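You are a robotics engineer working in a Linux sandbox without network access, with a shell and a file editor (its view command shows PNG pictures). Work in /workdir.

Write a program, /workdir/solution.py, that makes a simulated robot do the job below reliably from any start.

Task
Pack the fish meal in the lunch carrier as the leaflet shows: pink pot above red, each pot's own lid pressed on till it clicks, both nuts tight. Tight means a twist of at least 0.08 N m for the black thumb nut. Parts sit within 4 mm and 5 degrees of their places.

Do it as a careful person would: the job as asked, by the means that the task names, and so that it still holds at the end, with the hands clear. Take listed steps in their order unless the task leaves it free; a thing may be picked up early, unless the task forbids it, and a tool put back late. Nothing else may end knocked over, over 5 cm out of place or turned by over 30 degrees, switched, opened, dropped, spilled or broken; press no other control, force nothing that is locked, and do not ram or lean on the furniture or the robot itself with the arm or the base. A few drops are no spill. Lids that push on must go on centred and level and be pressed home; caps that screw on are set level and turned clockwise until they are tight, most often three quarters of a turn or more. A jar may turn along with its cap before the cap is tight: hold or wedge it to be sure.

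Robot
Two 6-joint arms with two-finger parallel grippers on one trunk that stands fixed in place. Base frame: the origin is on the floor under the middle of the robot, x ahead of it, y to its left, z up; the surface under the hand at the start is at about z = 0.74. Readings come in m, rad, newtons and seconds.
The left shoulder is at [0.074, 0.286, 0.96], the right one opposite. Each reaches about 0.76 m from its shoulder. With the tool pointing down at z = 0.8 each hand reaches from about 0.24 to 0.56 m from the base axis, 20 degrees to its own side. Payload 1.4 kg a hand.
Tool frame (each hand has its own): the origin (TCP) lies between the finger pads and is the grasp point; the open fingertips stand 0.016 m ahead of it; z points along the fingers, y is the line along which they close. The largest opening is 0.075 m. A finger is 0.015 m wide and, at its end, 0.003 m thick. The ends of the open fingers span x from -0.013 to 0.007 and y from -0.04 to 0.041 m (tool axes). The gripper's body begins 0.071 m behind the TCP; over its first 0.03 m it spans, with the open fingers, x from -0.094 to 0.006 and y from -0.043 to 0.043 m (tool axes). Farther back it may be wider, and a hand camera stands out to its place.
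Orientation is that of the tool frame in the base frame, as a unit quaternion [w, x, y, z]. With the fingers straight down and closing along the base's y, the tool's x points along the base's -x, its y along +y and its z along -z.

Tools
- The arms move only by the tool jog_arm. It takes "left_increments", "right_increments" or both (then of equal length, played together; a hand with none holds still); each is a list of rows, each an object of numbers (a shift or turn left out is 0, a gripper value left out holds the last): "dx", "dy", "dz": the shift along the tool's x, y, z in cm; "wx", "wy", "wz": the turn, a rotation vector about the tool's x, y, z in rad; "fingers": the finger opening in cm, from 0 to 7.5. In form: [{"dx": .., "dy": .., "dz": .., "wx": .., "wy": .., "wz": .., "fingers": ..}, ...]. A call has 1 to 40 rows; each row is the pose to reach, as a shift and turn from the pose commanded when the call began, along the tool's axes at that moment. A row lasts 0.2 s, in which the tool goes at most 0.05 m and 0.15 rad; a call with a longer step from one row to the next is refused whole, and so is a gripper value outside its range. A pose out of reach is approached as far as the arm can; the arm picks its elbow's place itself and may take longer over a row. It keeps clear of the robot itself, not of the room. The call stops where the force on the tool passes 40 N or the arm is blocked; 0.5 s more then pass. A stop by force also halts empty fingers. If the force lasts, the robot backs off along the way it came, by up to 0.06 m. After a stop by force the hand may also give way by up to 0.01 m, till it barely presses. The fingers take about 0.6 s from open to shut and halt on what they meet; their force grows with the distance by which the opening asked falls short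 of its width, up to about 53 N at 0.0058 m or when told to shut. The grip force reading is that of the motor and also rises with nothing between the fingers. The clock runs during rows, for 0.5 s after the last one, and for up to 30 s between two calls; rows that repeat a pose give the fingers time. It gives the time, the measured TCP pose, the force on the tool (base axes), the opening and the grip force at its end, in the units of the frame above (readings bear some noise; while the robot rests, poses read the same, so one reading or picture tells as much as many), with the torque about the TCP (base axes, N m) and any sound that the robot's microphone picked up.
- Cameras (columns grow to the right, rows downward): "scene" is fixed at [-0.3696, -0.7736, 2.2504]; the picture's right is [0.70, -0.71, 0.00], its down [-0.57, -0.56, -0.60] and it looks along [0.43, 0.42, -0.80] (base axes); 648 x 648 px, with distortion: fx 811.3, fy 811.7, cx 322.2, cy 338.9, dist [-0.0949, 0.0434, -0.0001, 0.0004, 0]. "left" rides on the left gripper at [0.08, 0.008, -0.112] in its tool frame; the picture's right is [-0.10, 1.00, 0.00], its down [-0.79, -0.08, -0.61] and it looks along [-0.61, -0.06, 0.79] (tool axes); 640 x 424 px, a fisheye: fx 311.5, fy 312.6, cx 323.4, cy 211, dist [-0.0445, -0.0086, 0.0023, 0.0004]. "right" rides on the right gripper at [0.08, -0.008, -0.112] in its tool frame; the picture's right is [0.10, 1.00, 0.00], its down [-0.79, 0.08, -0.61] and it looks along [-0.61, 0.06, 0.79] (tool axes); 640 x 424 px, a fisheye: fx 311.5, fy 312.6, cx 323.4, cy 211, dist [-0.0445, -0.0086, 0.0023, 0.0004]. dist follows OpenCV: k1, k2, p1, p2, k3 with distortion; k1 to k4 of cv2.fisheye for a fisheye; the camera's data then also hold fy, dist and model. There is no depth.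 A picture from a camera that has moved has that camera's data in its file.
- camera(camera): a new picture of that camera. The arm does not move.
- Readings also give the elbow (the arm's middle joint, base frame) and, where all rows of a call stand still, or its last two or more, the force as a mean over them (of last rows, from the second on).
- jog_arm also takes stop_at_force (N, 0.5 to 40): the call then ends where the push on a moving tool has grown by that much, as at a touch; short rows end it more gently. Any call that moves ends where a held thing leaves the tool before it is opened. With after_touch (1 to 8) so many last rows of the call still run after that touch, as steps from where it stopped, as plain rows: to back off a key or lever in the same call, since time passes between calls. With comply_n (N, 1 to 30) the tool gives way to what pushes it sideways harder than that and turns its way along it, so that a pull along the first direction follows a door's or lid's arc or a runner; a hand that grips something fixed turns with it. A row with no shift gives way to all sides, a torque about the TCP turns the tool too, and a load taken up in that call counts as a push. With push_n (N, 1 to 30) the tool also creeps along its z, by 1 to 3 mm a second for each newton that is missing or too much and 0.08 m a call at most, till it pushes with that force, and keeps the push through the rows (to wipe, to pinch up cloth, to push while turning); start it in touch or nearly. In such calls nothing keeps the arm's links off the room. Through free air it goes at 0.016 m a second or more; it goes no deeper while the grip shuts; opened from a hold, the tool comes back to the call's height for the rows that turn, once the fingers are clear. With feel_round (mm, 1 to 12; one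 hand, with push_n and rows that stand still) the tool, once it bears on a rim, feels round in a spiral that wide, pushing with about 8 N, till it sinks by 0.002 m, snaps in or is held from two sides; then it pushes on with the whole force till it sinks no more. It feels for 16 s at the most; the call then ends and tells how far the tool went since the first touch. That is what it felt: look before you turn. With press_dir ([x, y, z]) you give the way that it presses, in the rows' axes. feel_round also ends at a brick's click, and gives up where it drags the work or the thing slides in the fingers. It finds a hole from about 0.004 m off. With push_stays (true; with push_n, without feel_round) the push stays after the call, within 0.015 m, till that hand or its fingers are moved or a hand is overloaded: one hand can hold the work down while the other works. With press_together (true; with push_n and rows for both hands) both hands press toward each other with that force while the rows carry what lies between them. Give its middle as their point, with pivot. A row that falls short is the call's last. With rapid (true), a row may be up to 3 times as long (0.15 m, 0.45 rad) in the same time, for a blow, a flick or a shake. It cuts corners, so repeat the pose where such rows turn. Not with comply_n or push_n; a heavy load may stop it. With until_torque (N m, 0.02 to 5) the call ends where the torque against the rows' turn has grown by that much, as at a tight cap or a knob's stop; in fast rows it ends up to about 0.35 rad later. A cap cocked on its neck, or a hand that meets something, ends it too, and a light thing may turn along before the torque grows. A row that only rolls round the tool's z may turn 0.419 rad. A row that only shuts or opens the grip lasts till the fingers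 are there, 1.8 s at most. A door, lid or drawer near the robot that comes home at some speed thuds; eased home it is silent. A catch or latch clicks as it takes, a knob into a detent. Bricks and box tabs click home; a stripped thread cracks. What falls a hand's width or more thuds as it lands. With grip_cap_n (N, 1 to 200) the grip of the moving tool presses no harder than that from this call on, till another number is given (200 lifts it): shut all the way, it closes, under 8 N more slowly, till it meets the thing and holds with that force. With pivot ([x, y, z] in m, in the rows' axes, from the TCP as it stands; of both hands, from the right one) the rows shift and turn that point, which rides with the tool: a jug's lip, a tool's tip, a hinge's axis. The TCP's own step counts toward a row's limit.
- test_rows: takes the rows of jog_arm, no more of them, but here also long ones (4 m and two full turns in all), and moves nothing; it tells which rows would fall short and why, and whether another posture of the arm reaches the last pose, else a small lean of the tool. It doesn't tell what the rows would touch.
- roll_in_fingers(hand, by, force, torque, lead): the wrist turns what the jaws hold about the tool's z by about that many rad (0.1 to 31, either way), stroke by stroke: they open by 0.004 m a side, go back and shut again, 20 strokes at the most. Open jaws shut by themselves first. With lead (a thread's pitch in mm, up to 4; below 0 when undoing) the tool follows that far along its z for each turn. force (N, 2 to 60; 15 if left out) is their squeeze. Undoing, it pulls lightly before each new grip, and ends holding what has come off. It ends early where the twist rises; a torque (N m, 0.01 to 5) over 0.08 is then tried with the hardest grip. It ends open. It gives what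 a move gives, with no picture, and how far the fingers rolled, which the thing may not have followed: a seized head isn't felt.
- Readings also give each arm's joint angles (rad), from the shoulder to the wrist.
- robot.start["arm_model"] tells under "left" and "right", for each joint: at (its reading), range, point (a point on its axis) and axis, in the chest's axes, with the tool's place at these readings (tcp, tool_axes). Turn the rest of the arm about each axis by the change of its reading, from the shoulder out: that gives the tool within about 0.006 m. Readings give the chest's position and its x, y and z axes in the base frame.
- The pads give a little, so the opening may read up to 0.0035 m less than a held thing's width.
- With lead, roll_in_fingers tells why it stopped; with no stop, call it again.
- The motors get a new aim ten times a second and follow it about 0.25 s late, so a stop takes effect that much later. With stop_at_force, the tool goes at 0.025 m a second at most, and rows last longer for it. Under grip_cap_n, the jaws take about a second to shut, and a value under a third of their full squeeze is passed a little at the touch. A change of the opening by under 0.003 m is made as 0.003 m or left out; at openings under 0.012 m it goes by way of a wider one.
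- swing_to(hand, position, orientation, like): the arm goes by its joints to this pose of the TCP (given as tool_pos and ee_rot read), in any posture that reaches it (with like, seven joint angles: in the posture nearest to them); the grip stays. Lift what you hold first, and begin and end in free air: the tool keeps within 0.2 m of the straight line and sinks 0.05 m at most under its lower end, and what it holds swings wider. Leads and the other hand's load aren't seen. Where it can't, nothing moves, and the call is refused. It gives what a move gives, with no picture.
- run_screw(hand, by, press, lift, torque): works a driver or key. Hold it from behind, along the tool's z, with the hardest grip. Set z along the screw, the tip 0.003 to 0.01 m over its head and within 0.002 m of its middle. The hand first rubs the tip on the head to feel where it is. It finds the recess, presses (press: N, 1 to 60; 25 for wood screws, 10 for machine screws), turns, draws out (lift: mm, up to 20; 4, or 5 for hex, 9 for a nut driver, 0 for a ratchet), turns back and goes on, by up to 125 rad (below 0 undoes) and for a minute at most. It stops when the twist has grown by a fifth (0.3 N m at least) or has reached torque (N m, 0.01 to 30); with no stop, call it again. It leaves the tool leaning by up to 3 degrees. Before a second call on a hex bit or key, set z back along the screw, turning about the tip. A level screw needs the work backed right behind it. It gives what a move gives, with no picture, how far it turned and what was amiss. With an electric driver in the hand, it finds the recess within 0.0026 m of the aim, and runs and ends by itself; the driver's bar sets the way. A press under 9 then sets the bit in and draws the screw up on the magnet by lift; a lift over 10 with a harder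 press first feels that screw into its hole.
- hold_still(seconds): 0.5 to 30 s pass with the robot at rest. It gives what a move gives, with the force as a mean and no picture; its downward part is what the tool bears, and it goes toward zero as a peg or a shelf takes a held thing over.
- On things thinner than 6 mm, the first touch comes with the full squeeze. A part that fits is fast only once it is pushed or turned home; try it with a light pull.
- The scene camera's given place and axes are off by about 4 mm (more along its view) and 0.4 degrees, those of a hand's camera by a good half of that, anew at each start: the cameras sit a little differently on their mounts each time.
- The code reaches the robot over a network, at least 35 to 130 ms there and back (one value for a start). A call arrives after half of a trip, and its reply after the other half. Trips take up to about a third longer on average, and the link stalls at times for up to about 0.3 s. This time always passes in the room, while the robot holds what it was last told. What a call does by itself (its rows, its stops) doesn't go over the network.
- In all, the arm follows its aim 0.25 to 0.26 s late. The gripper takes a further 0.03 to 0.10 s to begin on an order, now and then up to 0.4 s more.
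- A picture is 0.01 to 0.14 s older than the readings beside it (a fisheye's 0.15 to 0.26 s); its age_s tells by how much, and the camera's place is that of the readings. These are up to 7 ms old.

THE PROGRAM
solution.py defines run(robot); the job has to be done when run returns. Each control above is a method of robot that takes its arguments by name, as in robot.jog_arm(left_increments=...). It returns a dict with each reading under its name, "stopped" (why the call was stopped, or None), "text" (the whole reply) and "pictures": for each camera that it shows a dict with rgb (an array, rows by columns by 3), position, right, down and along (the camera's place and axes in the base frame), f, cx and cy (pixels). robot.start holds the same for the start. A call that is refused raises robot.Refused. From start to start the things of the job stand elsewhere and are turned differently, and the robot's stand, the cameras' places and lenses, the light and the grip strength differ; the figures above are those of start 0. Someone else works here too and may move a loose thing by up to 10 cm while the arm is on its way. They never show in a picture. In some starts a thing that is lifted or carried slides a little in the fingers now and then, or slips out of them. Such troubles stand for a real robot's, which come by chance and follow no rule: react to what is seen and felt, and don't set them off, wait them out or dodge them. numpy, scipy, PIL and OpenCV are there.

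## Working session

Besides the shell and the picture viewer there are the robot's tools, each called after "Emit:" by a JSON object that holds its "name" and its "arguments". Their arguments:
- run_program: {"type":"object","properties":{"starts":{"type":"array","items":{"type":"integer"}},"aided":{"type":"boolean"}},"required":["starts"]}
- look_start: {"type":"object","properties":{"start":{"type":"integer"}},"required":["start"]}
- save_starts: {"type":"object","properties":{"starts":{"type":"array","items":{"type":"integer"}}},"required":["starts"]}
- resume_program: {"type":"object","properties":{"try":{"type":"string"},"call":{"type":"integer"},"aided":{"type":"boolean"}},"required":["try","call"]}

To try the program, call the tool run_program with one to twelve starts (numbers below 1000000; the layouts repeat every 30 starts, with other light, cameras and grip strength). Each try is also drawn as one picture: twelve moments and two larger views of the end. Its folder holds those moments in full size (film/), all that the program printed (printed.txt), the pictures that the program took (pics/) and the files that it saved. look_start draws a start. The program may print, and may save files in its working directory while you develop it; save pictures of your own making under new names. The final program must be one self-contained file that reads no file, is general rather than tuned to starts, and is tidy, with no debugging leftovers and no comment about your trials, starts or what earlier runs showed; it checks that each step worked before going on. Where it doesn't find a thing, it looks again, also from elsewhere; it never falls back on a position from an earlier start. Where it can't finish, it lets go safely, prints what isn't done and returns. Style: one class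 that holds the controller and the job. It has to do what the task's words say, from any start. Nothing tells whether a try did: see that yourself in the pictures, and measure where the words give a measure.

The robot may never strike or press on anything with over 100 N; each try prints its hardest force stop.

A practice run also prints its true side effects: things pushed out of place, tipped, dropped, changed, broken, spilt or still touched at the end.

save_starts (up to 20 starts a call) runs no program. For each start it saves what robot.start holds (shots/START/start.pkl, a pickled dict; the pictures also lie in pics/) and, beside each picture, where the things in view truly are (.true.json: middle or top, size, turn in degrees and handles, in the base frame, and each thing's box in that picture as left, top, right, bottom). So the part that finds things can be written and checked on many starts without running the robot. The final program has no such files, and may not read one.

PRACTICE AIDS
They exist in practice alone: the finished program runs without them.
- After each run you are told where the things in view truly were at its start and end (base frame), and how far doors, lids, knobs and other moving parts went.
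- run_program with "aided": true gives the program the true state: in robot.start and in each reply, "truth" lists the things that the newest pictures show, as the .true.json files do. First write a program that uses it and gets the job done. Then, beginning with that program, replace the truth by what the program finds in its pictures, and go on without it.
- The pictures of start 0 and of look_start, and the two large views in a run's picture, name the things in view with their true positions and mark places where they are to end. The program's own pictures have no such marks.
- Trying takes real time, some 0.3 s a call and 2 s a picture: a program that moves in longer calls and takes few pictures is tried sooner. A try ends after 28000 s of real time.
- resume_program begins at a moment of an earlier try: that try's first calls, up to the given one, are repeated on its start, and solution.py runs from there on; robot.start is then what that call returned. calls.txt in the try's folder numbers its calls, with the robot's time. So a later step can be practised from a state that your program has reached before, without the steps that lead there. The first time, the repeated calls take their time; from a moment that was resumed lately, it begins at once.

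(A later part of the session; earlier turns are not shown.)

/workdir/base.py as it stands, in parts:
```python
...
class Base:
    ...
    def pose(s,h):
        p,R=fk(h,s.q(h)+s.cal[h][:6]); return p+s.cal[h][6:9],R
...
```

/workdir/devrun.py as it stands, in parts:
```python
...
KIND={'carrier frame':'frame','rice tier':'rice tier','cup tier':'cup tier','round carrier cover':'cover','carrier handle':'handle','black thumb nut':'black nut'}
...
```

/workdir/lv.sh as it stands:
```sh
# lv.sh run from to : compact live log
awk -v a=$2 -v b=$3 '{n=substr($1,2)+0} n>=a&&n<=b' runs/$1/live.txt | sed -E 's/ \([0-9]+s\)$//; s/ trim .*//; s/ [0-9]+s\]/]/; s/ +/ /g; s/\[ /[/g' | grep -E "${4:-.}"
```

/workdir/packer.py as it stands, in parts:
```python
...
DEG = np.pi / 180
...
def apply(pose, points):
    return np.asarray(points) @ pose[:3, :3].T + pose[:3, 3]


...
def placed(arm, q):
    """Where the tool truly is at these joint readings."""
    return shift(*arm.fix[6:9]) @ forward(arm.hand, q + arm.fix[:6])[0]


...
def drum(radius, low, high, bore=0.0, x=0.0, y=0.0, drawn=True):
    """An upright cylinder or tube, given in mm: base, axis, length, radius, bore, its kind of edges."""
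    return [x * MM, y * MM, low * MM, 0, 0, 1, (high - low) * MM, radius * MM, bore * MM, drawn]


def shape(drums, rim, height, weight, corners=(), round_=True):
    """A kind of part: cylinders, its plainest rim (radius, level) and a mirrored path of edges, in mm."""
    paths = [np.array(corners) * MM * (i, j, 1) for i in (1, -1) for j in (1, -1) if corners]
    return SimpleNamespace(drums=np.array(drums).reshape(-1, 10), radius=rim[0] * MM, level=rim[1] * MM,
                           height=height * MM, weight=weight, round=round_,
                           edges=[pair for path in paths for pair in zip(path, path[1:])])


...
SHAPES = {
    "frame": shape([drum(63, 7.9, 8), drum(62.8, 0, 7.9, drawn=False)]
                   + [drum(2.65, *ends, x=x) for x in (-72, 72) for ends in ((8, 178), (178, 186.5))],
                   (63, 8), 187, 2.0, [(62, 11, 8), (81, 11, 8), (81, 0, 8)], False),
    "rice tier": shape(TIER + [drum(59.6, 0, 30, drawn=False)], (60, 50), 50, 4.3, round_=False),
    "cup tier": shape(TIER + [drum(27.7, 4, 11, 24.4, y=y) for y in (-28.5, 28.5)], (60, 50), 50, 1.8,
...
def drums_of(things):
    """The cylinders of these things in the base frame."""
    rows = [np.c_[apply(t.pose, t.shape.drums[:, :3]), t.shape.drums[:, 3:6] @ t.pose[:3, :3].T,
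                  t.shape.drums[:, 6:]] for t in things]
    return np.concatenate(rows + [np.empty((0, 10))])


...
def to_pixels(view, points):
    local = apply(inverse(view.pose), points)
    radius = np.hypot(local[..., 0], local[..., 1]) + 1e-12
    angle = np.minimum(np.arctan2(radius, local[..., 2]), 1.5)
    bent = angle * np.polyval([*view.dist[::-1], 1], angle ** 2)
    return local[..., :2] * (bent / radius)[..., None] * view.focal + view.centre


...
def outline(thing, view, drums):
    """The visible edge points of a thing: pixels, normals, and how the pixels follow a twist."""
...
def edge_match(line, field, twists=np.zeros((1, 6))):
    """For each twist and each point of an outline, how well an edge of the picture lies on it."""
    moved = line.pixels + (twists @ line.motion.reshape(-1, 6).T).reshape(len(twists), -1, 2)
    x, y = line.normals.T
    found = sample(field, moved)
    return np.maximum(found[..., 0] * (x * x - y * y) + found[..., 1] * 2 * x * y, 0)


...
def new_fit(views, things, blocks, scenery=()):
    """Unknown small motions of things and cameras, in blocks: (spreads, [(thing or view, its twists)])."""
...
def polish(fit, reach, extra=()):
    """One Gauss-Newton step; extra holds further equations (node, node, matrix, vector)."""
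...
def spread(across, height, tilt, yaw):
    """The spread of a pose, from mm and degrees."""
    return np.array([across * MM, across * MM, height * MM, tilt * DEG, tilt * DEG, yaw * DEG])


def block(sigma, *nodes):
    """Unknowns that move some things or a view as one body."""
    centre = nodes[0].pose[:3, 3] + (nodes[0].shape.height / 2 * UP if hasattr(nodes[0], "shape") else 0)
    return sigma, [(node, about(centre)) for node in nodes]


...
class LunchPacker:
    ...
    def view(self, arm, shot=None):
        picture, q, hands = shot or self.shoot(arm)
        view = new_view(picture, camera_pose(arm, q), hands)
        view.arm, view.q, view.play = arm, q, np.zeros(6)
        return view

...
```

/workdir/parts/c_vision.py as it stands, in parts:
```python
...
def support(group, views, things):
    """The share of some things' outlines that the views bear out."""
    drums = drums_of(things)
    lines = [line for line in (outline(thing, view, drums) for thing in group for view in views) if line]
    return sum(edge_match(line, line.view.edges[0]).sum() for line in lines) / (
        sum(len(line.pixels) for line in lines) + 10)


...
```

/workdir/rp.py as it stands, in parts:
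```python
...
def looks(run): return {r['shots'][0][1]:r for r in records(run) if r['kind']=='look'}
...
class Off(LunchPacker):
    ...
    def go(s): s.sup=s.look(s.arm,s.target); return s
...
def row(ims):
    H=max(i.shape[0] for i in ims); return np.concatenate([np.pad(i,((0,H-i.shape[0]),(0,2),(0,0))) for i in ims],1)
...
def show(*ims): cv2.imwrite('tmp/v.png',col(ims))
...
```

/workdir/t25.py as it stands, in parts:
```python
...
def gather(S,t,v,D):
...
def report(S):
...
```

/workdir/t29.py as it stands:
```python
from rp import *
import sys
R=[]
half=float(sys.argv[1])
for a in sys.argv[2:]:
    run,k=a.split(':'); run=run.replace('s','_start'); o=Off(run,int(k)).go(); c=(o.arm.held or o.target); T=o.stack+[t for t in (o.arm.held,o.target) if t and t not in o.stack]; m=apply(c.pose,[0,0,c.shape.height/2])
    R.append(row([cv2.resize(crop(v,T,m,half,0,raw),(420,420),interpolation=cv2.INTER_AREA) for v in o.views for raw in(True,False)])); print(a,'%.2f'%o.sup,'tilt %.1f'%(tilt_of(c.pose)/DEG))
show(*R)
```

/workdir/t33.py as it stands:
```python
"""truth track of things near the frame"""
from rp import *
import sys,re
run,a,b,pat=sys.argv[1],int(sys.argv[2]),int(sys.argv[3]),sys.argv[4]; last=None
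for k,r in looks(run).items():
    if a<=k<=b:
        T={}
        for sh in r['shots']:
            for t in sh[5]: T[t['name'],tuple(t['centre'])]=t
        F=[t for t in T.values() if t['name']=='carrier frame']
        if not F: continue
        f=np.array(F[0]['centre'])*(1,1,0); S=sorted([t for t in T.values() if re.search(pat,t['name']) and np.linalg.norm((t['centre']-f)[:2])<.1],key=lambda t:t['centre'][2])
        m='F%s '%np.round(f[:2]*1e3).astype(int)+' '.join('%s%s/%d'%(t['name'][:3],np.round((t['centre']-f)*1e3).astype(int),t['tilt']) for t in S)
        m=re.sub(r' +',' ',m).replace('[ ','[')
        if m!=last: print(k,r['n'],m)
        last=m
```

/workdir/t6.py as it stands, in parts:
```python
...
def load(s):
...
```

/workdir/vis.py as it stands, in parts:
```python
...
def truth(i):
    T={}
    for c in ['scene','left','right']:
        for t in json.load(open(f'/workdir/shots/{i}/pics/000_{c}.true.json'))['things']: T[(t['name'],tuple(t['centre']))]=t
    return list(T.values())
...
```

View /workdir/tmp/v.png

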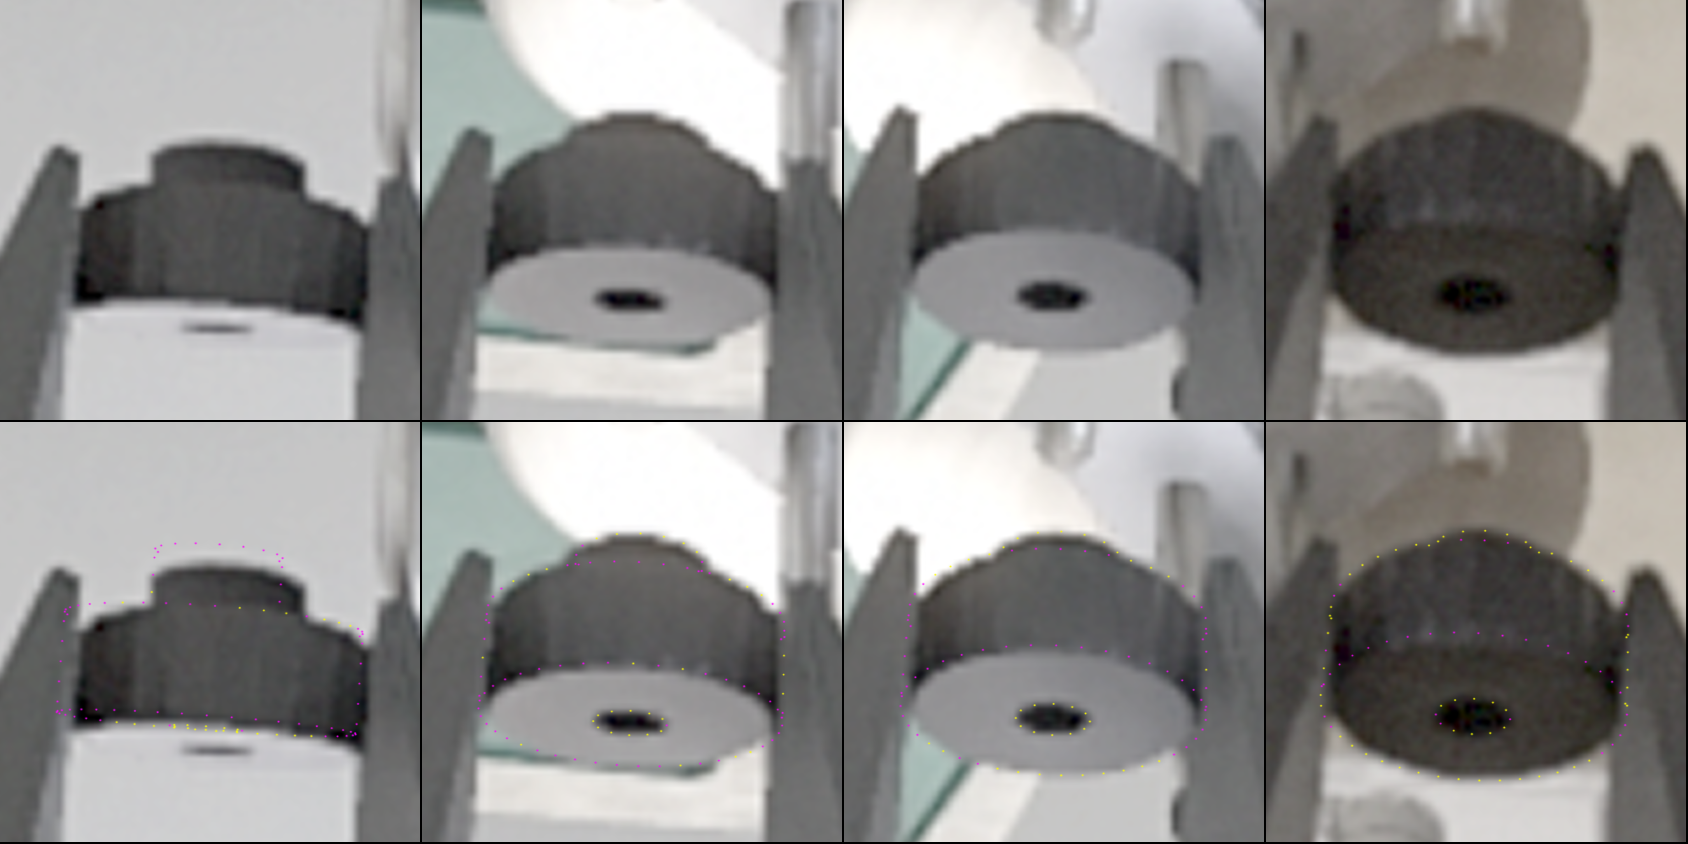

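```bash
cd /workdir; cat t25.py; python3 - <<'E'
import vis
T=vis.truth(0)
print([t for t in (T if isinstance(T,list) else T.values()) if 'nut' in t['name']][:2])
E
```

```text
"""per-curve visibility and offsets in close-ups"""
from rp import *
import sys,collections
def names(t,v):
    out=[]; eye=v.pose[:3,3]
    for own,row in zip(t.shape.drums,drums_of([t])):
        if not row[9]: continue
        x,y,z=np.round(own[:3]*1e3,1); L,r,b=np.round(own[6:9]*1e3,1); w=f'x{abs(x):g} ' if x else f'y{abs(y):g} ' if y else ''
        if row[9]==2: out+=[f'{w}bead r{r} out',f'{w}bead r{r} in']; continue
        for size,lev in [(r,L),(b,L)]+[(r,0),(b,0)]*bool(row[6]>MM):
            if size: out.append(f'{w}ring r{size} z{z+lev:g}')
        if np.linalg.norm(np.cross(row[3:6],eye-row[:3]))>1.2*row[7] and row[6]>MM: out.append(f'{w}flank r{r} z{z:g}')
    return out+['edge %d'%(i%2) for i in range(len(t.shape.edges))]
def gather(S,t,v,D):
    l=outline(t,v,D)
    if not l: return
    N=names(t,v); cs=list(curves_of(t,v)); pts=np.concatenate([c[0] for c in cs]); px=to_pixels(v,pts); idx=np.argmin(np.linalg.norm(px[None]-l.pixels[:,None],axis=2),1); pts=pts[idx]
    m=edge_match(l,v.edges[0])[0]; steps=np.arange(-8,9)*.25
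    f=sample(v.edges[0],l.pixels[:,None]+steps[:,None]*l.normals[:,None]); x,y=l.normals.T; prof=np.maximum(f[...,0]*(x*x-y*y)[:,None]+f[...,1]*(2*x*y)[:,None],0)
    mm=np.linalg.norm(pts-v.pose[:3,3],axis=1)/v.focal[0]*1e3
    for c in np.unique(l.curve):
        k=np.flatnonzero(l.curve==c); mid=cs[c][0].mean(0); rad=pts[k]-mid; rad/=np.linalg.norm(rad,axis=1)[:,None]; tow=(v.pose[:3,3]-mid)*[1,1,0]; tow/=np.linalg.norm(tow); cosn=rad@tow
        if 'flank' in N[c]: rad=rad*[1,1,0]
        sg=np.sign(np.einsum('ni,nij,nj->n',l.normals[k],l.motion[k,:,:3],rad))
        for i,cn,g in zip(k,cosn,sg):
            sec='-' if 'flank' in N[c] or 'edge' in N[c] else 'near' if cn>.5 else 'far' if cn<-.5 else 'side'
            G=np.arange(-10,11)*.2; S[t.kind,N[c],sec].append(np.interp(G,steps*mm[i],prof[i] if g>0 else prof[i][::-1],np.nan,np.nan))
def report(S):
    for kind in SHAPES:
        for nm in dict.fromkeys(k[1] for k in S if k[0]==kind):
            msg=''
            for sec in('near','side','far','-'):
                a=np.array(S.get((kind,nm,sec),[]))
                if len(a)>30:
                    p=np.nanmean(a,0); p[np.isfinite(a).mean(0)<.5]=0; i=p.argmax(); msg+=f' {sec} n{len(a):5d} m {p[10]:.2f} peak {p[i]:.2f} at {(i-10)*.2:+.1f} |'
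                elif sec!='-' and 'ring' in nm: msg+=' '*39+'|'
            print(f'{kind:10s}{nm:24s}{msg}')
if __name__=='__main__':
    import warnings; warnings.simplefilter('ignore')
    S=collections.defaultdict(list)
    for run in sys.argv[2:]:
        L=looks(run); seen=collections.Counter()
        for k in L:
            o=Off(run,k); key=(o.target and o.target.kind,o.arm.held and o.arm.held.kind); seen[key]+=1
            if seen[key]>int(sys.argv[1]): continue
            o.go(); D=drums_of(o.things)
            if o.sup>.25:
                for t in {id(t):t for t in (o.target,o.arm.held) if t}.values(): gather(S,t,o.views[0],D)
    report(S)
[{'name': 'black thumb nut', 'centre': [0.335, -0.375, 0.751], 'size': [0.026, 0.026, 0.015], 'yaw': 131.0, 'tilt': 0, 'foot_top_z': [0.744, 0.759], 'box': [169, 64, 195, 91]}, {'name': 'black thumb nut', 'centre': [0.368, -0.295, 0.751], 'size': [0.026, 0.026, 0.015], 'yaw': -72.0, 'tilt': 0, 'foot_top_z': [0.744, 0.759], 'box': [235, 93, 260, 118]}]
```

```bash
cd /workdir; cat > t42.py <<'E'
"""fit the nut's dimensions"""
from rp import *
import copy,collections
D=[]
for run in sorted(glob.glob('runs/022_*'))+['runs/021_start0','runs/021_start3']:
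    run=run[5:]; seen=collections.Counter()
    for k,r in looks(run).items():
        s=pickle.loads(r['after']); arm=s['arms'][r['hand']]; tg=r['target'] is not None and s['things'][r['target']]
        t=arm.held or tg
        if not t or t.kind!='nut' or r['support']<.25: continue
        key=(bool(arm.held),bool(t.seat),round(np.arcsin(placed(arm,arm.q)[2,0])/DEG/4),round(t.pose[0,3]*50),round(t.pose[1,3]*50)); seen[key]+=1
        if seen[key]>1: continue
        o=Off(run,k,True); v=o.view(o.arm); t=o.arm.held or o.target
        for a in('arm','q','play'): delattr(v,a)
        v.rgb=None; v.edges=v.edges[:1]
        u=to_pixels(v,t.pose[None,:3,3])[0].astype(int)-60; u=np.maximum(u,0); sl=np.s_[u[1]:u[1]+120,u[0]:u[0]+120]
        v.centre=v.centre-u; v.edges=[v.edges[0][sl].copy()]; v.smooth=v.smooth[sl].copy(); v.mask=v.mask[sl].copy()
        D.append((run,k,v,t.pose.copy(),key[:2]))
    looks.cache_clear()
pickle.dump(D,open('tmp/nuts.pkl','wb')); print(len(D),collections.Counter(d[4] for d in D))
E
python3 t42.py; cat > t43.py <<'E'
from rp import *
D=pickle.load(open('tmp/nuts.pkl','rb'))
def make(p):
    R1,R2,z2,z3,r3,rh,zb=p
    return shape([drum(R2,z2,z3,drawn=3),drum(R1,14.5,15,rh),drum(r3,zb,z2)],(12.6,14),15,.1)
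import packer as P
old=P.curves_of
def curves(thing,view,spacing=2.0):
    for i,c in enumerate(old(thing,view,spacing)):
        if i or not SKIP: yield c
P.curves_of=curves
def score(sh,store=False):
    tot=0
    for d in D:
        t=SimpleNamespace(shape=sh,pose=d[3].copy()); v=d[2]
        f=new_fit([v],[t],[block(spread(4,4,3,1),t)])
        for reach in(1.5,1,.7): polish(f,reach)
        l=outline(t,v,drums_of([t]))
        if l: tot+=edge_match(l,v.edges[0]).sum()
        if store: d[3][:]=t.pose
    return tot/len(D)
SKIP=False; print('old',score(SHAPES['nut']))
SKIP=True
p=np.array([12.2,12.8,5,14.5,6.5,3.1,0]); score(make(p),True); best=score(make(p),True); print(best)
for step in(.4,.4,.2):
    for i in(0,2,4,5,6):
        while True:
            c=[(score(make(p+s*step*np.eye(7)[i])),s) for s in(-1,1)]; b,s=max(c)
            if b<=best: break
            p=p+s*step*np.eye(7)[i]; best=b
        print(i,np.round(p,2),round(best,2),np.round([x[0] for x in c],2))
    score(make(p),True); best=score(make(p))
E
time python3 t43.py
```

```text
147 Counter({(True, False): 62, (False, False): 49, (False, True): 36})
old 59.800809598139686
63.724275034855864
0 [12.6 12.8  5.  14.5  6.5  3.1  0. ] 63.85 [63.72 61.68]
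2 [12.6 12.8  5.4 14.5  6.5  3.1  0. ] 64.81 [63.85 64.63]
4 [12.6 12.8  5.4 14.5  7.7  3.1  0. ] 65.65 [65.63 65.2 ]
5 [12.6 12.8  5.4 14.5  7.7  3.5  0. ] 66.25 [65.65 63.36]
6 [12.6 12.8  5.4 14.5  7.7  3.5  0.4] 66.52 [66.25 65.8 ]
0 [12.6 12.8  5.4 14.5  7.7  3.5  0.4] 66.68 [66.52 64.71]
2 [12.6 12.8  5.4 14.5  7.7  3.5  0.4] 66.68 [65.76 66.1 ]
4 [12.6 12.8  5.4 14.5  8.1  3.5  0.4] 66.89 [66.68 66.64]
5 [12.6 12.8  5.4 14.5  8.1  3.5  0.4] 66.89 [66.37 63.96]
6 [12.6 12.8  5.4 14.5  8.1  3.5  0.4] 66.89 [66.14 66.88]
0 [12.4 12.8  5.4 14.5  8.1  3.5  0.4] 67.15 [66.78 66.89]
2 [12.4 12.8  5.4 14.5  8.1  3.5  0.4] 67.15 [67.01 66.98]
4 [12.4 12.8  5.4 14.5  8.3  3.5  0.4] 67.19 [67.15 66.95]
5 [12.4 12.8  5.4 14.5  8.3  3.3  0.4] 67.6 [66.89 67.19]
6 [12.4 12.8  5.4 14.5  8.3  3.3  0.8] 67.8 [67.77 67.6 ]
real	0m37.699s
user	0m37.850s
sys	0m0.048s
```

```bash
cd /workdir; cat > t44.py <<'E'
from rp import *
import packer as P, sys, t25, collections, warnings
warnings.simplefilter('ignore')
D=pickle.load(open('tmp/nuts.pkl','rb'))
R1,R2,z2,z3,r3,rh,zb=map(float,sys.argv[1:8])
sh=shape([drum(R2,z2,z3),drum(R1,14.5,15,rh),drum(r3,zb,z2)],(12.6,14),15,.1)
S=collections.defaultdict(list); ims=[]; dep=collections.defaultdict(list)
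for d in D:
    t=SimpleNamespace(shape=sh,pose=d[3].copy(),kind='nut'); v=d[2]
    for _ in range(2):
        f=new_fit([v],[t],[block(spread(4,4,3,1),t)])
        for reach in(2.5,1.5,1,.7): polish(f,reach)
    t25.gather(S,t,v,drums_of([t]))
    e=v.pose[:3,3]; m0,m1=apply(d[3],[0,0,.0075]),apply(t.pose,[0,0,.0075]); dep[d[4]].append((np.linalg.norm(m1-e)-np.linalg.norm(m0-e))*1e3)
    el=np.arcsin((e-m1)[2]/np.linalg.norm(e-m1))/DEG
    im=cv2.resize((255*(np.clip(v.smooth[...,::-1],0,255)/255)**.6).astype(np.uint8),None,fx=4,fy=4,interpolation=cv2.INTER_CUBIC)
    l=outline(t,v,drums_of([t]))
    if l:
        for p in l.pixels: cv2.circle(im,tuple(int(x) for x in (p+.5)*4*8),10,(0,255,255),-1,cv2.LINE_AA,3)
    ims.append((el,d[4],im[60:420,60:420]))
t25.report(S); print({k:(round(np.mean(v),1),round(np.std(v),1)) for k,v in dep.items()})
H=sorted([i for i in ims if i[1][0]],key=lambda i:i[0]); O=sorted([i for i in ims if not i[1][0]],key=lambda i:i[0])
show(row([H[i][2] for i in(1,4,9,20)]),row([H[i][2] for i in(30,40,50,-1)]),row([O[i][2] for i in(1,15,40,-10)]))
E
python3 t44.py 12.1 12.8 5 14.5 6.5 3.1 0
```

```text
nut       ring r12.8 z14.5         near n 1647 m 0.14 peak 0.26 at -0.8 | side n 1018 m 0.46 peak 0.46 at +0.0 | far n 1714 m 0.73 peak 0.73 at +0.0 |
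nut       ring r12.8 z5            near n 1730 m 0.41 peak 0.44 at -0.2 | side n  618 m 0.53 peak 0.53 at +0.0 |                                       |
nut       flank r12.8 z5           - n  782 m 0.64 peak 0.69 at +0.2 |
nut       ring r12.1 z15           near n 1625 m 0.26 peak 0.26 at +0.0 | side n  991 m 0.38 peak 0.42 at +0.4 | far n 1651 m 0.75 peak 0.75 at +0.0 |
nut       ring r3.1 z15            near n  584 m 0.69 peak 0.69 at +0.0 | side n  596 m 0.60 peak 0.60 at +0.0 | far n  584 m 0.64 peak 0.64 at +0.0 |
nut       ring r6.5 z0             near n  214 m 0.68 peak 0.69 at +0.2 |                                       |                                       |
nut       flank r6.5 z0           
{(False, False): (np.float64(1.1), np.float64(1.6)), (True, False): (np.float64(3.4), np.float64(2.0)), (False, True): (np.float64(1.1), np.float64(1.4))}
```

View /workdir/tmp/v.png

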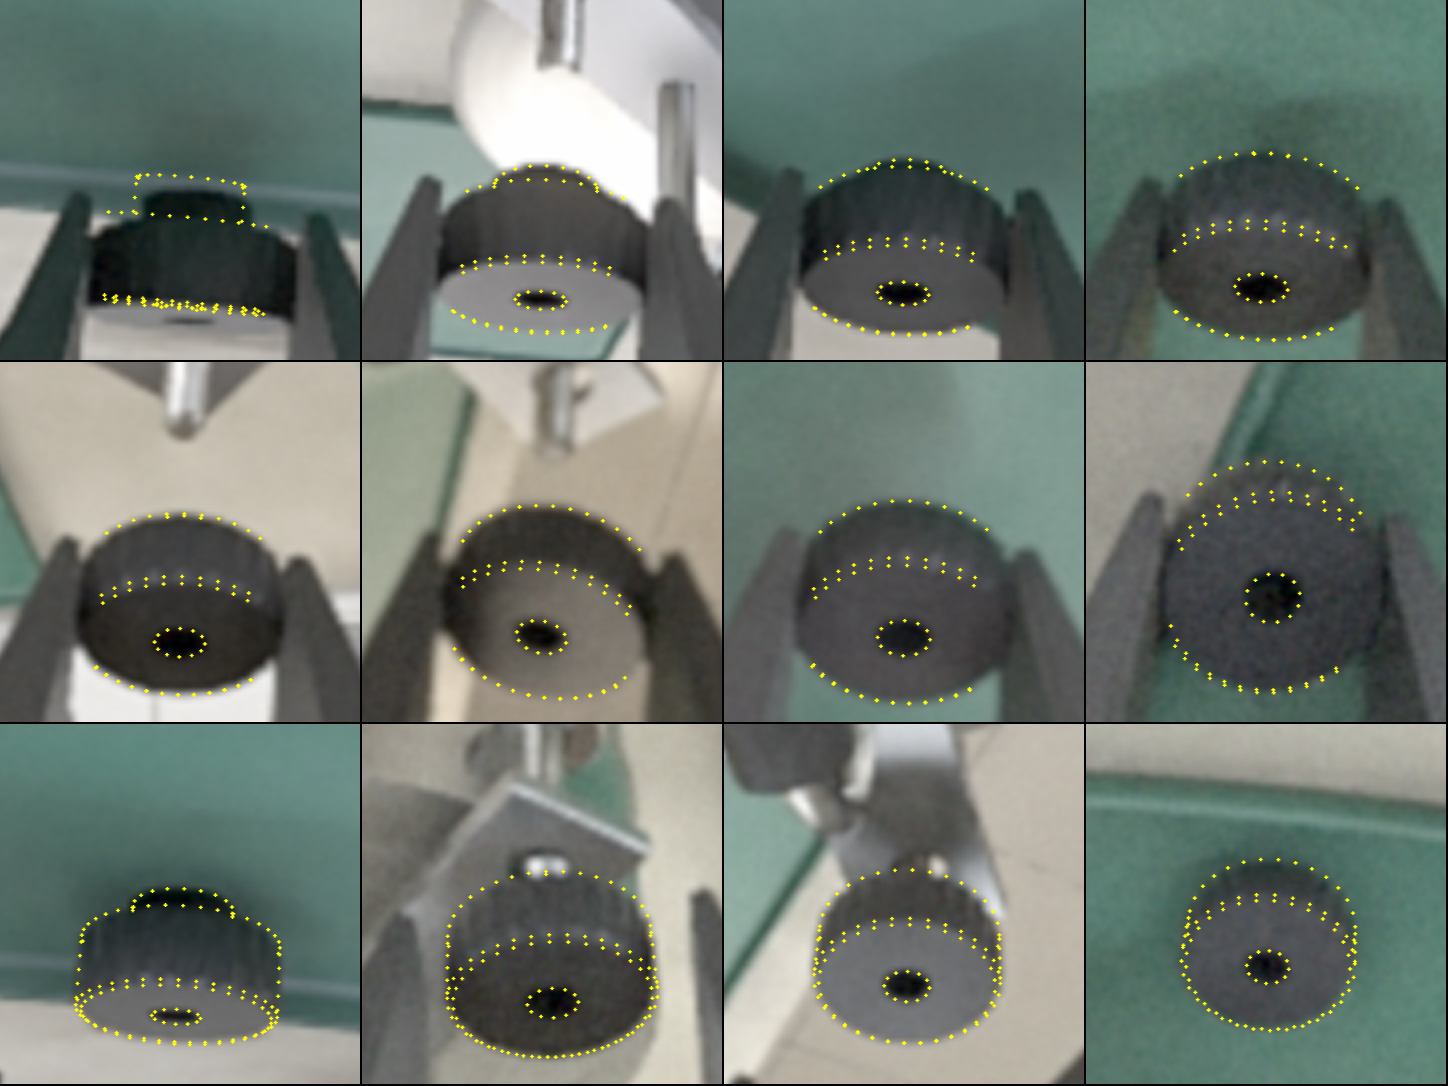

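```bash
cd /workdir; cat > t45.py <<'E'
"""replay nut insert looks with shape variants -> error vs truth"""
from rp import *
import sys
from devrun import KIND
CASES=[('022_start10',k) for k in(302,368,386,410,460,522)]+[('022_start11',305),('022_start11',349),('022_start4',309),('022_start4',351),('022_start5',311),('022_start6',334),('022_start6',358),('022_start6',404),('022_start7',306),('022_start7',348),('022_start8',285),('022_start8',323),('021_start0',292),('021_start0',360),('021_start3',271)]
V={'old':SHAPES['nut'].drums.copy()}
for name,rows in eval(sys.argv[1]).items(): V[name]=np.array(rows)
R={n:[] for n in V}
for run,k in CASES:
    for name,dr in V.items():
        SHAPES['nut'].drums=dr
        o=Off(run,k,True); vs={a.hand:o.view(a) for a in o.arms.values()}; P0={h:v.pose.copy() for h,v in vs.items()}
        def view(arm): vs[arm.hand].pose=P0[arm.hand].copy(); return vs[arm.hand]
        o.view=view
        for _ in range(3): o.go()
        h,tg=o.arm.held,o.target
        def true(th):
            c=[t for t in o.T if KIND.get(t['name'],t['name']).replace('dip ','') in(th.name,th.kind)]
            return min(c,key=lambda t:np.linalg.norm(np.array(t['centre'])-th.pose[:3,3]))
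        a,b=true(tg),true(h); m=apply(h.pose,[0,0,.0075])
        e=min([apply(tg.pose,[x,0,.187]) for x in(-.072,.072)],key=lambda p:np.linalg.norm(p-m))
        te=min([np.array(a['centre'])+[x*np.cos(a['yaw']*DEG),x*np.sin(a['yaw']*DEG),.0935] for x in(-.072,.072)],key=lambda p:np.linalg.norm(p-b['centre']))
        rel=(m-b['centre']-e+te)*1e3; d=m-vs[o.arm.hand].pose[:3,3]; d[2]=0; d/=np.linalg.norm(d)
        R[name].append((rel@d,rel[2],support([h],[vs[o.arm.hand]],o.things)))
for n,r in R.items():
    r=np.array(r); print(n,'along',np.round(r[:,0],1),'mean %.1f sd %.1f z %.1f sd %.1f sup %.2f'%(r[:,0].mean(),r[:,0].std(),r[:,1].mean(),r[:,1].std(),r[:,2].mean()))
E
time python3 t45.py "dict(a=[drum(12.8,5.6,14.5),drum(12.1,14.5,15,3.1),drum(6.5,0,5.6)],b=[drum(12.6,5.5,14.9),drum(3.1,14.5,15),drum(6.5,0,5.5)],c=[drum(12.4,5.3,15),drum(3.1,14.5,15),drum(6.5,0,5.3)])"
```

```text
old along [ 1.7 -3.1 -2.9 -3.4 -5.6  0.1  0.7  1.9  0.2 -1.2  0.1 -0.4 -0.4  0.2  0.1  0.3 -0.1 -0.4  0.5  2.4 -3.4] mean -0.6 sd 2.0 z 0.4 sd 1.4 sup 0.44
a along [ 0.3 -1.7  1.7  1.3 -0.3 -3.   1.4  2.5  0.4 -0.2  0.4  0.1  0.   0.   0.1  1.  -0.3  0.5  0.9  1.6  1.1] mean 0.4 sd 1.2 z -0.1 sd 1.1 sup 0.49
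b along [-0.1  0.3  1.2  0.8 -1.3 -3.   0.6  1.9  2.1 -2.   0.3 -0.3 -1.3 -0.4  0.7 -0.2 -0.2 -0.9 -0.3  1.7  0.9] mean 0.0 sd 1.2 z 0.2 sd 1.2 sup 0.50
c along [-0.   0.3  1.3  1.2 -0.6 -1.7  0.7  1.8  0.5 -3.1  0.2 -0.5  1.   0.8 -0.   0.3 -0.2 -0.7 -0.1  1.6  1. ] mean 0.2 sd 1.1 z 0.0 sd 1.0 sup 0.51
real	3m37.761s
user	5m28.034s
sys	0m0.320s
```

```bash
cd /workdir; sh lv.sh 022_start11 335 400 'STEP|plan|look|Try|While|\*' | sed -E 's/ moved [^z]*z/ z/' | cut -c1-170; sh lv.sh 022_start6 880 1130 'STEP|plan|look|Try|While' | sed -E 's/ moved [^z]*z/ z/; s/\| held 0... \[[^]]*\] \[[^]]*\]//' | cut -c1-170 | awk 'NR<16||NR>30'; sh lv.sh 022_start6 1370 1420 'STEP|plan|look|Try|While|steer' | sed -E 's/ moved [^z]*z/ z/' | cut -c1-190
```

```text
[337] look r #73 cup tier sup 0.41 z 795.6 tilt 0.6 | held 0.35 [-0.3 -0. 0.7] [-0. 0.4 0. ] tilt 0.2 miss [1.9 0.8 -0.1] side 2.0 || T [9.9 1.2 1.6] tilt 0 rel [1.3 0.4 
[346] look r #75 yellow pot sup 0.53 z 800.9 tilt 0.4 || T [11.1 1.6 2.9] tilt 0
[346] STEP 6 fit_part pot red real 719
[347] plan red pot right [555. -416.] cost 3.6 pitch -3 hd -120 -> 41
[350] look r #77 red pot sup 0.50 z 742.6 tilt 0.5 || T [12.8 -2.4 -1.4] tilt 0
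[354] look r #78 red pot sup 0.47 z 742.3 tilt 0.9 || T [12. -3.4 -1.7] tilt 0
[363] look r #79 red pot sup 0.50 z 742.8 tilt 0.6 || T [12. -2.3 -1.2] tilt 0
[366] look r #80 - sup 0.44 | held 0.44 [-0.2 1.9 0.3] [-0.3 0. 0. ] tilt 0.9
[366] Trying again: a pose on the way is out of reach
[369] look r #81 - sup 0.43 | held 0.43 [-0.2 0. 0.4] [0. 0.1 -0. ] tilt 0.5
[386] look r #82 red pot sup 0.47 z 743.2 tilt 0.5 || T [11.6 -1.6 -0.8] tilt 0
[387] * test_rows None ['right hand would fall short: row 13, 14, 15, 16, 17, 18, 19, 20, 21, 22, 23, 24, 25, 26 (row 13: joint 4 at its end (1 is at the shoulder); short
[388] plan red pot right [554. -416.] cost 4.9 pitch 9 hd -30 -> 41
[389] plan red pot right [554. -416.] FETCH cost 0.1 pitch 21 hd -20 -> 20
[390] plan red pot right [554. -416.] FETCH cost 0.1 pitch 21 hd -10 -> 20
[393] look r #83 red pot sup 0.54 z 743.6 tilt 0.4 || T [12.8 -1.8 -0.4] tilt 0
[397] look r #84 red pot sup 0.52 z 745.0 tilt 0.3 || T [13.2 -0.7 1. ] tilt 0
[889] look r #214 pink pot sup 0.38 z 848.4 tilt 0.6  tilt 0.5 miss [0. 0.5 0.8] side 0.5 || T [-1.5 -2.2 4.4] tilt 0 rel [0.1 0.3 0.8] htilt 1
[897] look r #216 pink lid sup 0.51 z 875.9 tilt 1.1 || T [-2. -1.5 5.9] tilt 0
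[897] STEP 15 press_lid pink lid real 1773
[901] look r #218 pink lid sup 0.37 z 875.5 tilt 0.8 || T [-2. -1.6 5.5] tilt 0
[919] STEP 16 fit_part lid green real 1808
[920] plan green lid right [560. -354.] cost 2.6 pitch 27 hd -10 -> 45
[923] look r #220 green lid sup 0.62 z 744.6 tilt 0.5 || T [-1.6 -5.5 0.6] tilt 0
[927] look r #221 green lid sup 0.56 z 744.8 tilt 0.5 || T [-2.3 -6. 0.8] tilt 0
[935] look r #222 green lid sup 0.54 z 744.7 tilt 0.6 || T [-2.3 -5.6 0.7] tilt 0
[938] look r #223 - sup 0.59  tilt 0.5
[941] look r #224 green pot sup 0.38 z 848.7 tilt 1.2  tilt 0.4 miss [-1.5 0.1 37. ] side 1.5 || T [-2.4 -0.1 4.7] tilt 0 rel [0.7 -1.2 1. ] htilt 2
[946] look r #226 green pot sup 0.37 z 848.8 tilt 1.1  tilt 0.2 miss [-1.1 0.7 20.1] side 1.3 || T [-2.1 -0.9 4.8] tilt 0 rel [1.1 -0.5 1.1] htilt 2
[956] look r #228 green pot sup 0.37 z 849.2 tilt 1.4  tilt 0.4 miss [-1. -0.5 10.8] side 1.1 || T [-2. -1.6 5.2] tilt 0 rel [1.2 -0.8 0.8] htilt 2
[963] look r #230 green pot sup 0.38 z 849.2 tilt 1.2  tilt 0.3 miss [0.4 -0.3 10.4] side 0.5 || T [-2.4 -0.7 5.2] tilt 0 rel [0.5 -0.6 0.4] htilt 2
[974] look r #232 green pot sup 0.37 z 848.3 tilt 1.2  tilt 5.5 miss [0. 0.7 3.6] side 0.7 || T [-2.2 -1.1 4.3] tilt 0 rel [0.6 -0.2 0.6] htilt 6
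[1072] look r #264 green pot sup 0.35 z 849.2 tilt 1.2  tilt 0.2 miss [-0.4 -0.1 9.1] side 0.4 || T [-1.8 1.4 5.2] tilt 0 rel [-1.1 -2.3 1. ] htilt 2
[1082] look r #266 green pot sup 0.37 z 848.2 tilt 1.1  tilt 0.4 miss [0.2 0.9 7.5] side 0.9 || T [-1.6 0.3 4.2] tilt 0 rel [-0.5 -1.3 1.5] htilt 2
[1087] look r #268 green pot sup 0.36 z 849.0 tilt 1.1  tilt 0.3 miss [0.1 1.2 16.1] side 1.3 || T [-1.1 -0.8 5. ] tilt 0 rel [0.3 0. 1.1] htilt 2
[1087] Trying again: the green lid does not go in
[1090] look r #270 - sup 0.39  tilt 0.3
[1104] look r #271 green lid sup 0.51 z 745.0 tilt 0.8 || T [-2.2 -5.8 1. ] tilt 0
[1105] plan green lid right [562. -360.] cost 2.5 pitch 21 hd 10 -> 45
[1108] look r #272 green lid sup 0.62 z 744.7 tilt 0.3 || T [-2.3 -5.2 0.7] tilt 0
[1111] look r #273 green lid sup 0.55 z 744.8 tilt 0.3 || T [-2.5 -5. 0.8] tilt 0
[1116] look r #274 green lid sup 0.54 z 744.4 tilt 0.3 || T [-2.8 -4.5 0.4] tilt 0
[1119] look r #275 - sup 0.59  tilt 0.2
[1122] look r #276 green pot sup 0.38 z 848.8 tilt 1.1  tilt 0.9 miss [1.2 0.1 35.2] side 1.2 || T [-2.1 -1.1 4.8] tilt 0 rel [0.4 -1.1 1.2] htilt 2
[1128] look r #278 green pot sup 0.38 z 850.1 tilt 1.5  tilt 0.5 miss [0.1 -0. 16.2] side 0.1 || T [-1.4 0. 6.1] tilt 0 rel [-0.8 -1.4 0.2] htilt 2
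[1373] look r #338 frame sup 0.31 z 744.5 tilt 1.5 | held 0.47 [0.1 -0.2 -0.1] [0.3 -0.1 -0.1] tilt 0.2 miss [-0.7 1.3 11.7] side 1.5 || T [-3.5 -1.8 5. ] tilt 0 rel [2.8 -1. 1.6] htilt 1
[1374] steer 1 calls True [-0. 0.3 -0.2] [0.3 0.1 0. ] F [0.9 2.4 0.5]
[1377] look r #340 frame sup 0.32 z 744.4 tilt 1.5 | held 0.49 [0. -0. 0.] [0.3 0.2 -0.1] tilt 0.3 miss [-0.3 0.7 12.6] side 0.7 || T [-3. -1.6 4.9] tilt 0 rel [2.8 -1.8 1.5] htilt 1
[1383] steer 6 calls True [-1.2 0.9 2.4] [0.2 -0.1 0.2] F [-2. -1.7 0. ]
[1387] steer 4 calls True [-0.8 0.4 8.5] [0.1 0.3 -0.1] F [-0.2 0.3 6.8]
[1389] look r #342 frame sup 0.32 z 741.7 tilt 1.0 | held 0.36 [0.1 -0. 0. ] [0.1 -0.2 -0. ] tilt 0.4 miss [-0.3 -3.3 3.6] side 3.3 || T [-2.9 -0.8 1.2] tilt 0 rel [2.1 -2. 5.1] htilt 0
[1396] steer 5 calls True [0.5 -0. -4.1] [-0.2 -0. -0. ] F [0.1 -0.5 -1.5]
[1398] look r #344 black nut sup 0.40 z 924.6 tilt 0.9 || T [-1.2 -3. 7.1] tilt 0
[1398] Trying again: the black nut does not sit in its place
[1402] plan black nut right [292. 46.] cost 2.2 pitch 27 hd 106 -> -5
[1406] look r #346 black nut sup 0.56 z 921.2 tilt 0.8 || T [-1.2 -0. 3.7] tilt 0
[1410] look r #348 black nut sup 0.54 z 922.5 tilt 0.9 || T [-0.8 -2.1 4.9] tilt 0
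[1414] steer 4 calls True [-0.6 0.3 -0.8] [-0.1 0.2 0.2] F [0.1 0.6 0.8]
[1417] look r #350 black nut sup 0.51 z 922.7 tilt 1.6 || T [-0.9 -0.8 5.2] tilt 0
[1420] look r #352 - sup 0.48 | held 0.48 [1.1 0.6 -1.3] [1.1 -0.8 -0.4] tilt 1.6
```

```bash
cd /workdir; sh lv.sh 022_start6 963 1087 'look|steer' | sed -E 's/ moved [^z]*z/ z/; s/\| held 0... \[[^]]*\] \[[^]]*\]//; s/\|\| T [^r]*//' | cut -c1-150 | grep -v "steer [12] calls" ; python3 t33.py 022_start6 214 285 'lid|pot' | cut -c1-260 | awk 'NR%2==1' | head -20; python3 t29.py 0.06 022s6:230 022s6:232 022s6:266
```

```text
[963] look r #230 green pot sup 0.38 z 849.2 tilt 1.2  tilt 0.3 miss [0.4 -0.3 10.4] side 0.5 rel [0.5 -0.6 0.4] htilt 2
[969] steer 6 calls True [0.1 0.4 6.3] [0.1 -0. -0.1] F [0.1 0.1 1.7]
[972] steer 3 calls False [0.7 0.9 11.6] [0.2 -0.2 0.1] F [-0.8 0.2 5. ]
[974] look r #232 green pot sup 0.37 z 848.3 tilt 1.2  tilt 5.5 miss [0. 0.7 3.6] side 0.7 rel [0.6 -0.2 0.6] htilt 6
[977] steer 3 calls True [0.5 -1.4 -0.6] [-0.5 0.3 -0.2] F [-0.1 0.4 -0.7]
[979] look r #234 green pot sup 0.37 z 849.1 tilt 1.4  tilt 0.5 miss [0.5 -0.4 18.3] side 0.7 rel [-0.3 -1.7 1.3] htilt 2
[983] look r #236 green pot sup 0.37 z 849.0 tilt 1.3  tilt 0.1 miss [0.5 -0.5 17. ] side 0.7 rel [-0.4 -0.8 1. ] htilt 2
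[988] look r #238 green pot sup 0.37 z 849.4 tilt 0.9  tilt 0.1 miss [-0.3 -1.3 12.7] side 1.4 rel [-0.1 -0.5 0.7] htilt 2
[995] look r #240 green pot sup 0.39 z 849.5 tilt 1.2  tilt 0.1 miss [-0.1 -0.2 10. ] side 0.2 rel [-0.9 -1.4 -0. ] htilt 2
[1001] steer 6 calls True [1.2 0.2 5.8] [0.2 -0.3 -0.1] F [1.6 2.3 2. ]
[1004] steer 3 calls False [1.6 1. 11.2] [0.5 -0.4 -0.1] F [-1.3 -1.4 3.6]
[1006] look r #242 green pot sup 0.38 z 848.4 tilt 1.4  tilt 5.1 miss [-0.2 0.1 3.9] side 0.2 rel [-0.7 -0.9 1.8] htilt 6
[1009] steer 3 calls True [-1.7 -1.4 -3.7] [-0.5 0.3 -0.1] F [-2.1 -1.3 -0.7]
[1011] look r #244 green pot sup 0.37 z 849.5 tilt 1.1  tilt 2.1 miss [-0.7 -0.5 14.8] side 0.9 rel [0.4 -1.9 0.7] htilt 1
[1016] look r #246 green pot sup 0.37 z 849.3 tilt 0.8  tilt 0.4 miss [0.5 0.9 16.5] side 1.0 rel [-0.3 -1.3 0.5] htilt 1
[1023] look r #248 green pot sup 0.37 z 849.1 tilt 1.5  tilt 0.3 miss [1.1 -0.8 12.1] side 1.4 rel [0.3 -2.1 1.1] htilt 2
[1027] look r #250 green pot sup 0.37 z 849.3 tilt 1.4  tilt 0.2 miss [-0.6 -0.4 9.7] side 0.7 rel [-0.4 -1.7 0.7] htilt 2
[1033] steer 6 calls True [0.7 1. 6.6] [0.4 -0.3 0.2] F [0.7 -1.2 0.7]
[1036] steer 3 calls False [0.9 1.5 12.4] [0.3 -0.3 0.1] F [-1.3 -1.6 5.2]
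[1038] look r #252 green pot sup 0.35 z 847.4 tilt 1.1  tilt 3.9 miss [-0.1 0.4 5.7] side 0.4 rel [0.3 -1.6 2.7] htilt 5
[1041] steer 3 calls True [-1.2 -1.7 -2.7] [-0.6 0.5 -0.1] F [-0.5 -0.3 0.2]
[1043] look r #254 green pot sup 0.36 z 849.7 tilt 1.1  tilt 1.1 miss [-0.9 -1. 14.5] side 1.3 rel [0.3 -2.1 0.5] htilt 3
[1048] look r #256 green pot sup 0.35 z 849.5 tilt 1.2  tilt 0.3 miss [-0. 0.2 16.1] side 0.2 rel [0.1 -1.2 1.1] htilt 1
[1054] look r #258 green pot sup 0.37 z 848.5 tilt 1.3  tilt 0.3 miss [-1.3 -0.8 14.4] side 1.5 rel [-0.1 -2.2 1.4] htilt 2
[1062] look r #260 green pot sup 0.36 z 848.7 tilt 0.8  tilt 0.1 miss [0.6 -1.1 9.3] side 1.2 rel [-0.3 -1.2 1.3] htilt 2
[1066] look r #262 green pot sup 0.35 z 849.0 tilt 0.8  tilt 0.3 miss [0.4 -1.2 9. ] side 1.3 rel [-0.4 -1.3 1. ] htilt 2
[1072] look r #264 green pot sup 0.35 z 849.2 tilt 1.2  tilt 0.2 miss [-0.4 -0.1 9.1] side 0.4 rel [-1.1 -2.3 1. ] htilt 2
[1078] steer 6 calls True [0.8 0.7 7.5] [0.4 -0.3 -0. ] F [-0.6 -0.2 3.3]
[1082] look r #266 green pot sup 0.37 z 848.2 tilt 1.1  tilt 0.4 miss [0.2 0.9 7.5] side 0.9 rel [-0.5 -1.3 1.5] htilt 2
[1085] steer 3 calls True [-0.2 -0.7 -2.6] [-0.3 0.1 -0.2] F [-0.7 -0.2 -0.5]
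[1087] look r #268 green pot sup 0.36 z 849.0 tilt 1.1  tilt 0.3 miss [0.1 1.2 16.1] side 1.3 rel [0.3 0. 1.1] htilt 2
214 889 F[344 -2] red[-19 -20 814]/0 yel[22 22 814]/0 red[-19 -20 828]/0 yel[22 22 828]/0 pin[-20 -19 860]/0 gre[20 22 860]/0 pin[-20 -19 875]/1
220 923 F[345 -2] red[-19 -20 814]/0 yel[22 21 814]/0 red[-19 -20 828]/0 yel[22 21 828]/0 pin[-19 -20 860]/0 gre[22 21 860]/0 pin[-19 -20 874]/0
226 946 F[345 -2] red[-19 -20 814]/0 yel[22 21 814]/0 red[-19 -20 828]/0 yel[22 21 828]/0 pin[-19 -20 860]/0 gre[22 21 860]/0 pin[-19 -20 874]/0 gre[20 22 894]/2
230 963 F[345 -2] red[-19 -20 814]/0 yel[22 21 814]/0 red[-19 -20 828]/0 yel[22 21 828]/0 pin[-19 -20 860]/0 gre[22 21 860]/0 pin[-19 -20 874]/0 gre[22 21 885]/2
234 979 F[345 -2] red[-19 -20 814]/0 yel[22 21 814]/0 red[-19 -20 828]/0 yel[22 21 828]/0 pin[-19 -20 860]/0 gre[20 20 860]/0 pin[-19 -20 874]/0 gre[21 21 892]/2
238 988 F[345 -2] red[-19 -20 814]/0 yel[22 21 814]/0 red[-19 -20 828]/0 yel[22 21 828]/0 pin[-19 -20 860]/0 gre[20 20 860]/0 pin[-19 -20 874]/0 gre[20 19 887]/2
242 1006 F[345 -2] red[-19 -20 814]/0 yel[22 21 814]/0 red[-19 -20 828]/0 yel[22 21 828]/0 pin[-19 -20 860]/0 gre[21 21 860]/0 pin[-19 -20 874]/0 gre[22 22 877]/6
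246 1016 F[345 -2] red[-19 -20 814]/0 yel[22 21 814]/0 red[-19 -20 828]/0 yel[22 21 828]/0 pin[-19 -20 860]/0 gre[20 20 860]/0 pin[-19 -20 874]/0 gre[21 22 891]/1
250 1027 F[345 -2] red[-19 -20 814]/0 yel[22 21 814]/0 red[-19 -20 828]/0 yel[22 21 828]/0 pin[-19 -20 860]/0 gre[20 20 860]/0 pin[-19 -20 874]/0 gre[20 21 884]/2
254 1043 F[345 -2] red[-19 -20 814]/0 yel[22 21 814]/0 red[-19 -20 828]/0 yel[22 21 828]/0 pin[-19 -20 860]/0 gre[20 20 860]/0 pin[-19 -20 874]/0 gre[19 21 889]/3
258 1054 F[345 -2] red[-19 -20 814]/0 yel[22 21 814]/0 red[-19 -20 828]/0 yel[22 21 828]/0 pin[-19 -20 860]/0 gre[20 20 860]/0 pin[-19 -20 874]/0 gre[19 21 888]/2
264 1072 F[345 -2] red[-19 -20 814]/0 yel[22 21 814]/0 red[-19 -20 828]/0 yel[22 21 828]/0 pin[-19 -20 860]/0 gre[20 20 860]/0 pin[-19 -20 874]/0 gre[21 22 883]/2
268 1087 F[345 -2] red[-19 -20 814]/0 yel[22 21 814]/0 red[-19 -20 828]/0 yel[22 21 828]/0 pin[-19 -20 860]/0 gre[20 21 860]/0 pin[-19 -20 874]/0 gre[20 22 890]/2
276 1122 F[345 -2] red[-19 -20 814]/0 yel[22 21 814]/0 red[-19 -20 828]/0 yel[22 21 828]/0 pin[-19 -20 860]/0 gre[20 21 860]/0 pin[-19 -20 874]/0 gre[21 22 909]/2
280 1132 F[345 -2] red[-19 -20 814]/0 yel[22 21 814]/0 red[-19 -20 828]/0 yel[22 21 828]/0 pin[-19 -20 860]/0 gre[20 21 860]/0 pin[-19 -20 874]/0 gre[21 23 889]/1
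284 1154 F[345 -2] red[-19 -20 814]/0 yel[22 21 814]/0 red[-19 -20 828]/0 yel[22 21 828]/0 pin[-19 -20 860]/0 gre[20 21 860]/0 pin[-19 -20 874]/0 gre[21 21 884]/1
022s6:230 0.38 tilt 0.3
022s6:232 0.37 tilt 5.5
022s6:266 0.37 tilt 0.4
```

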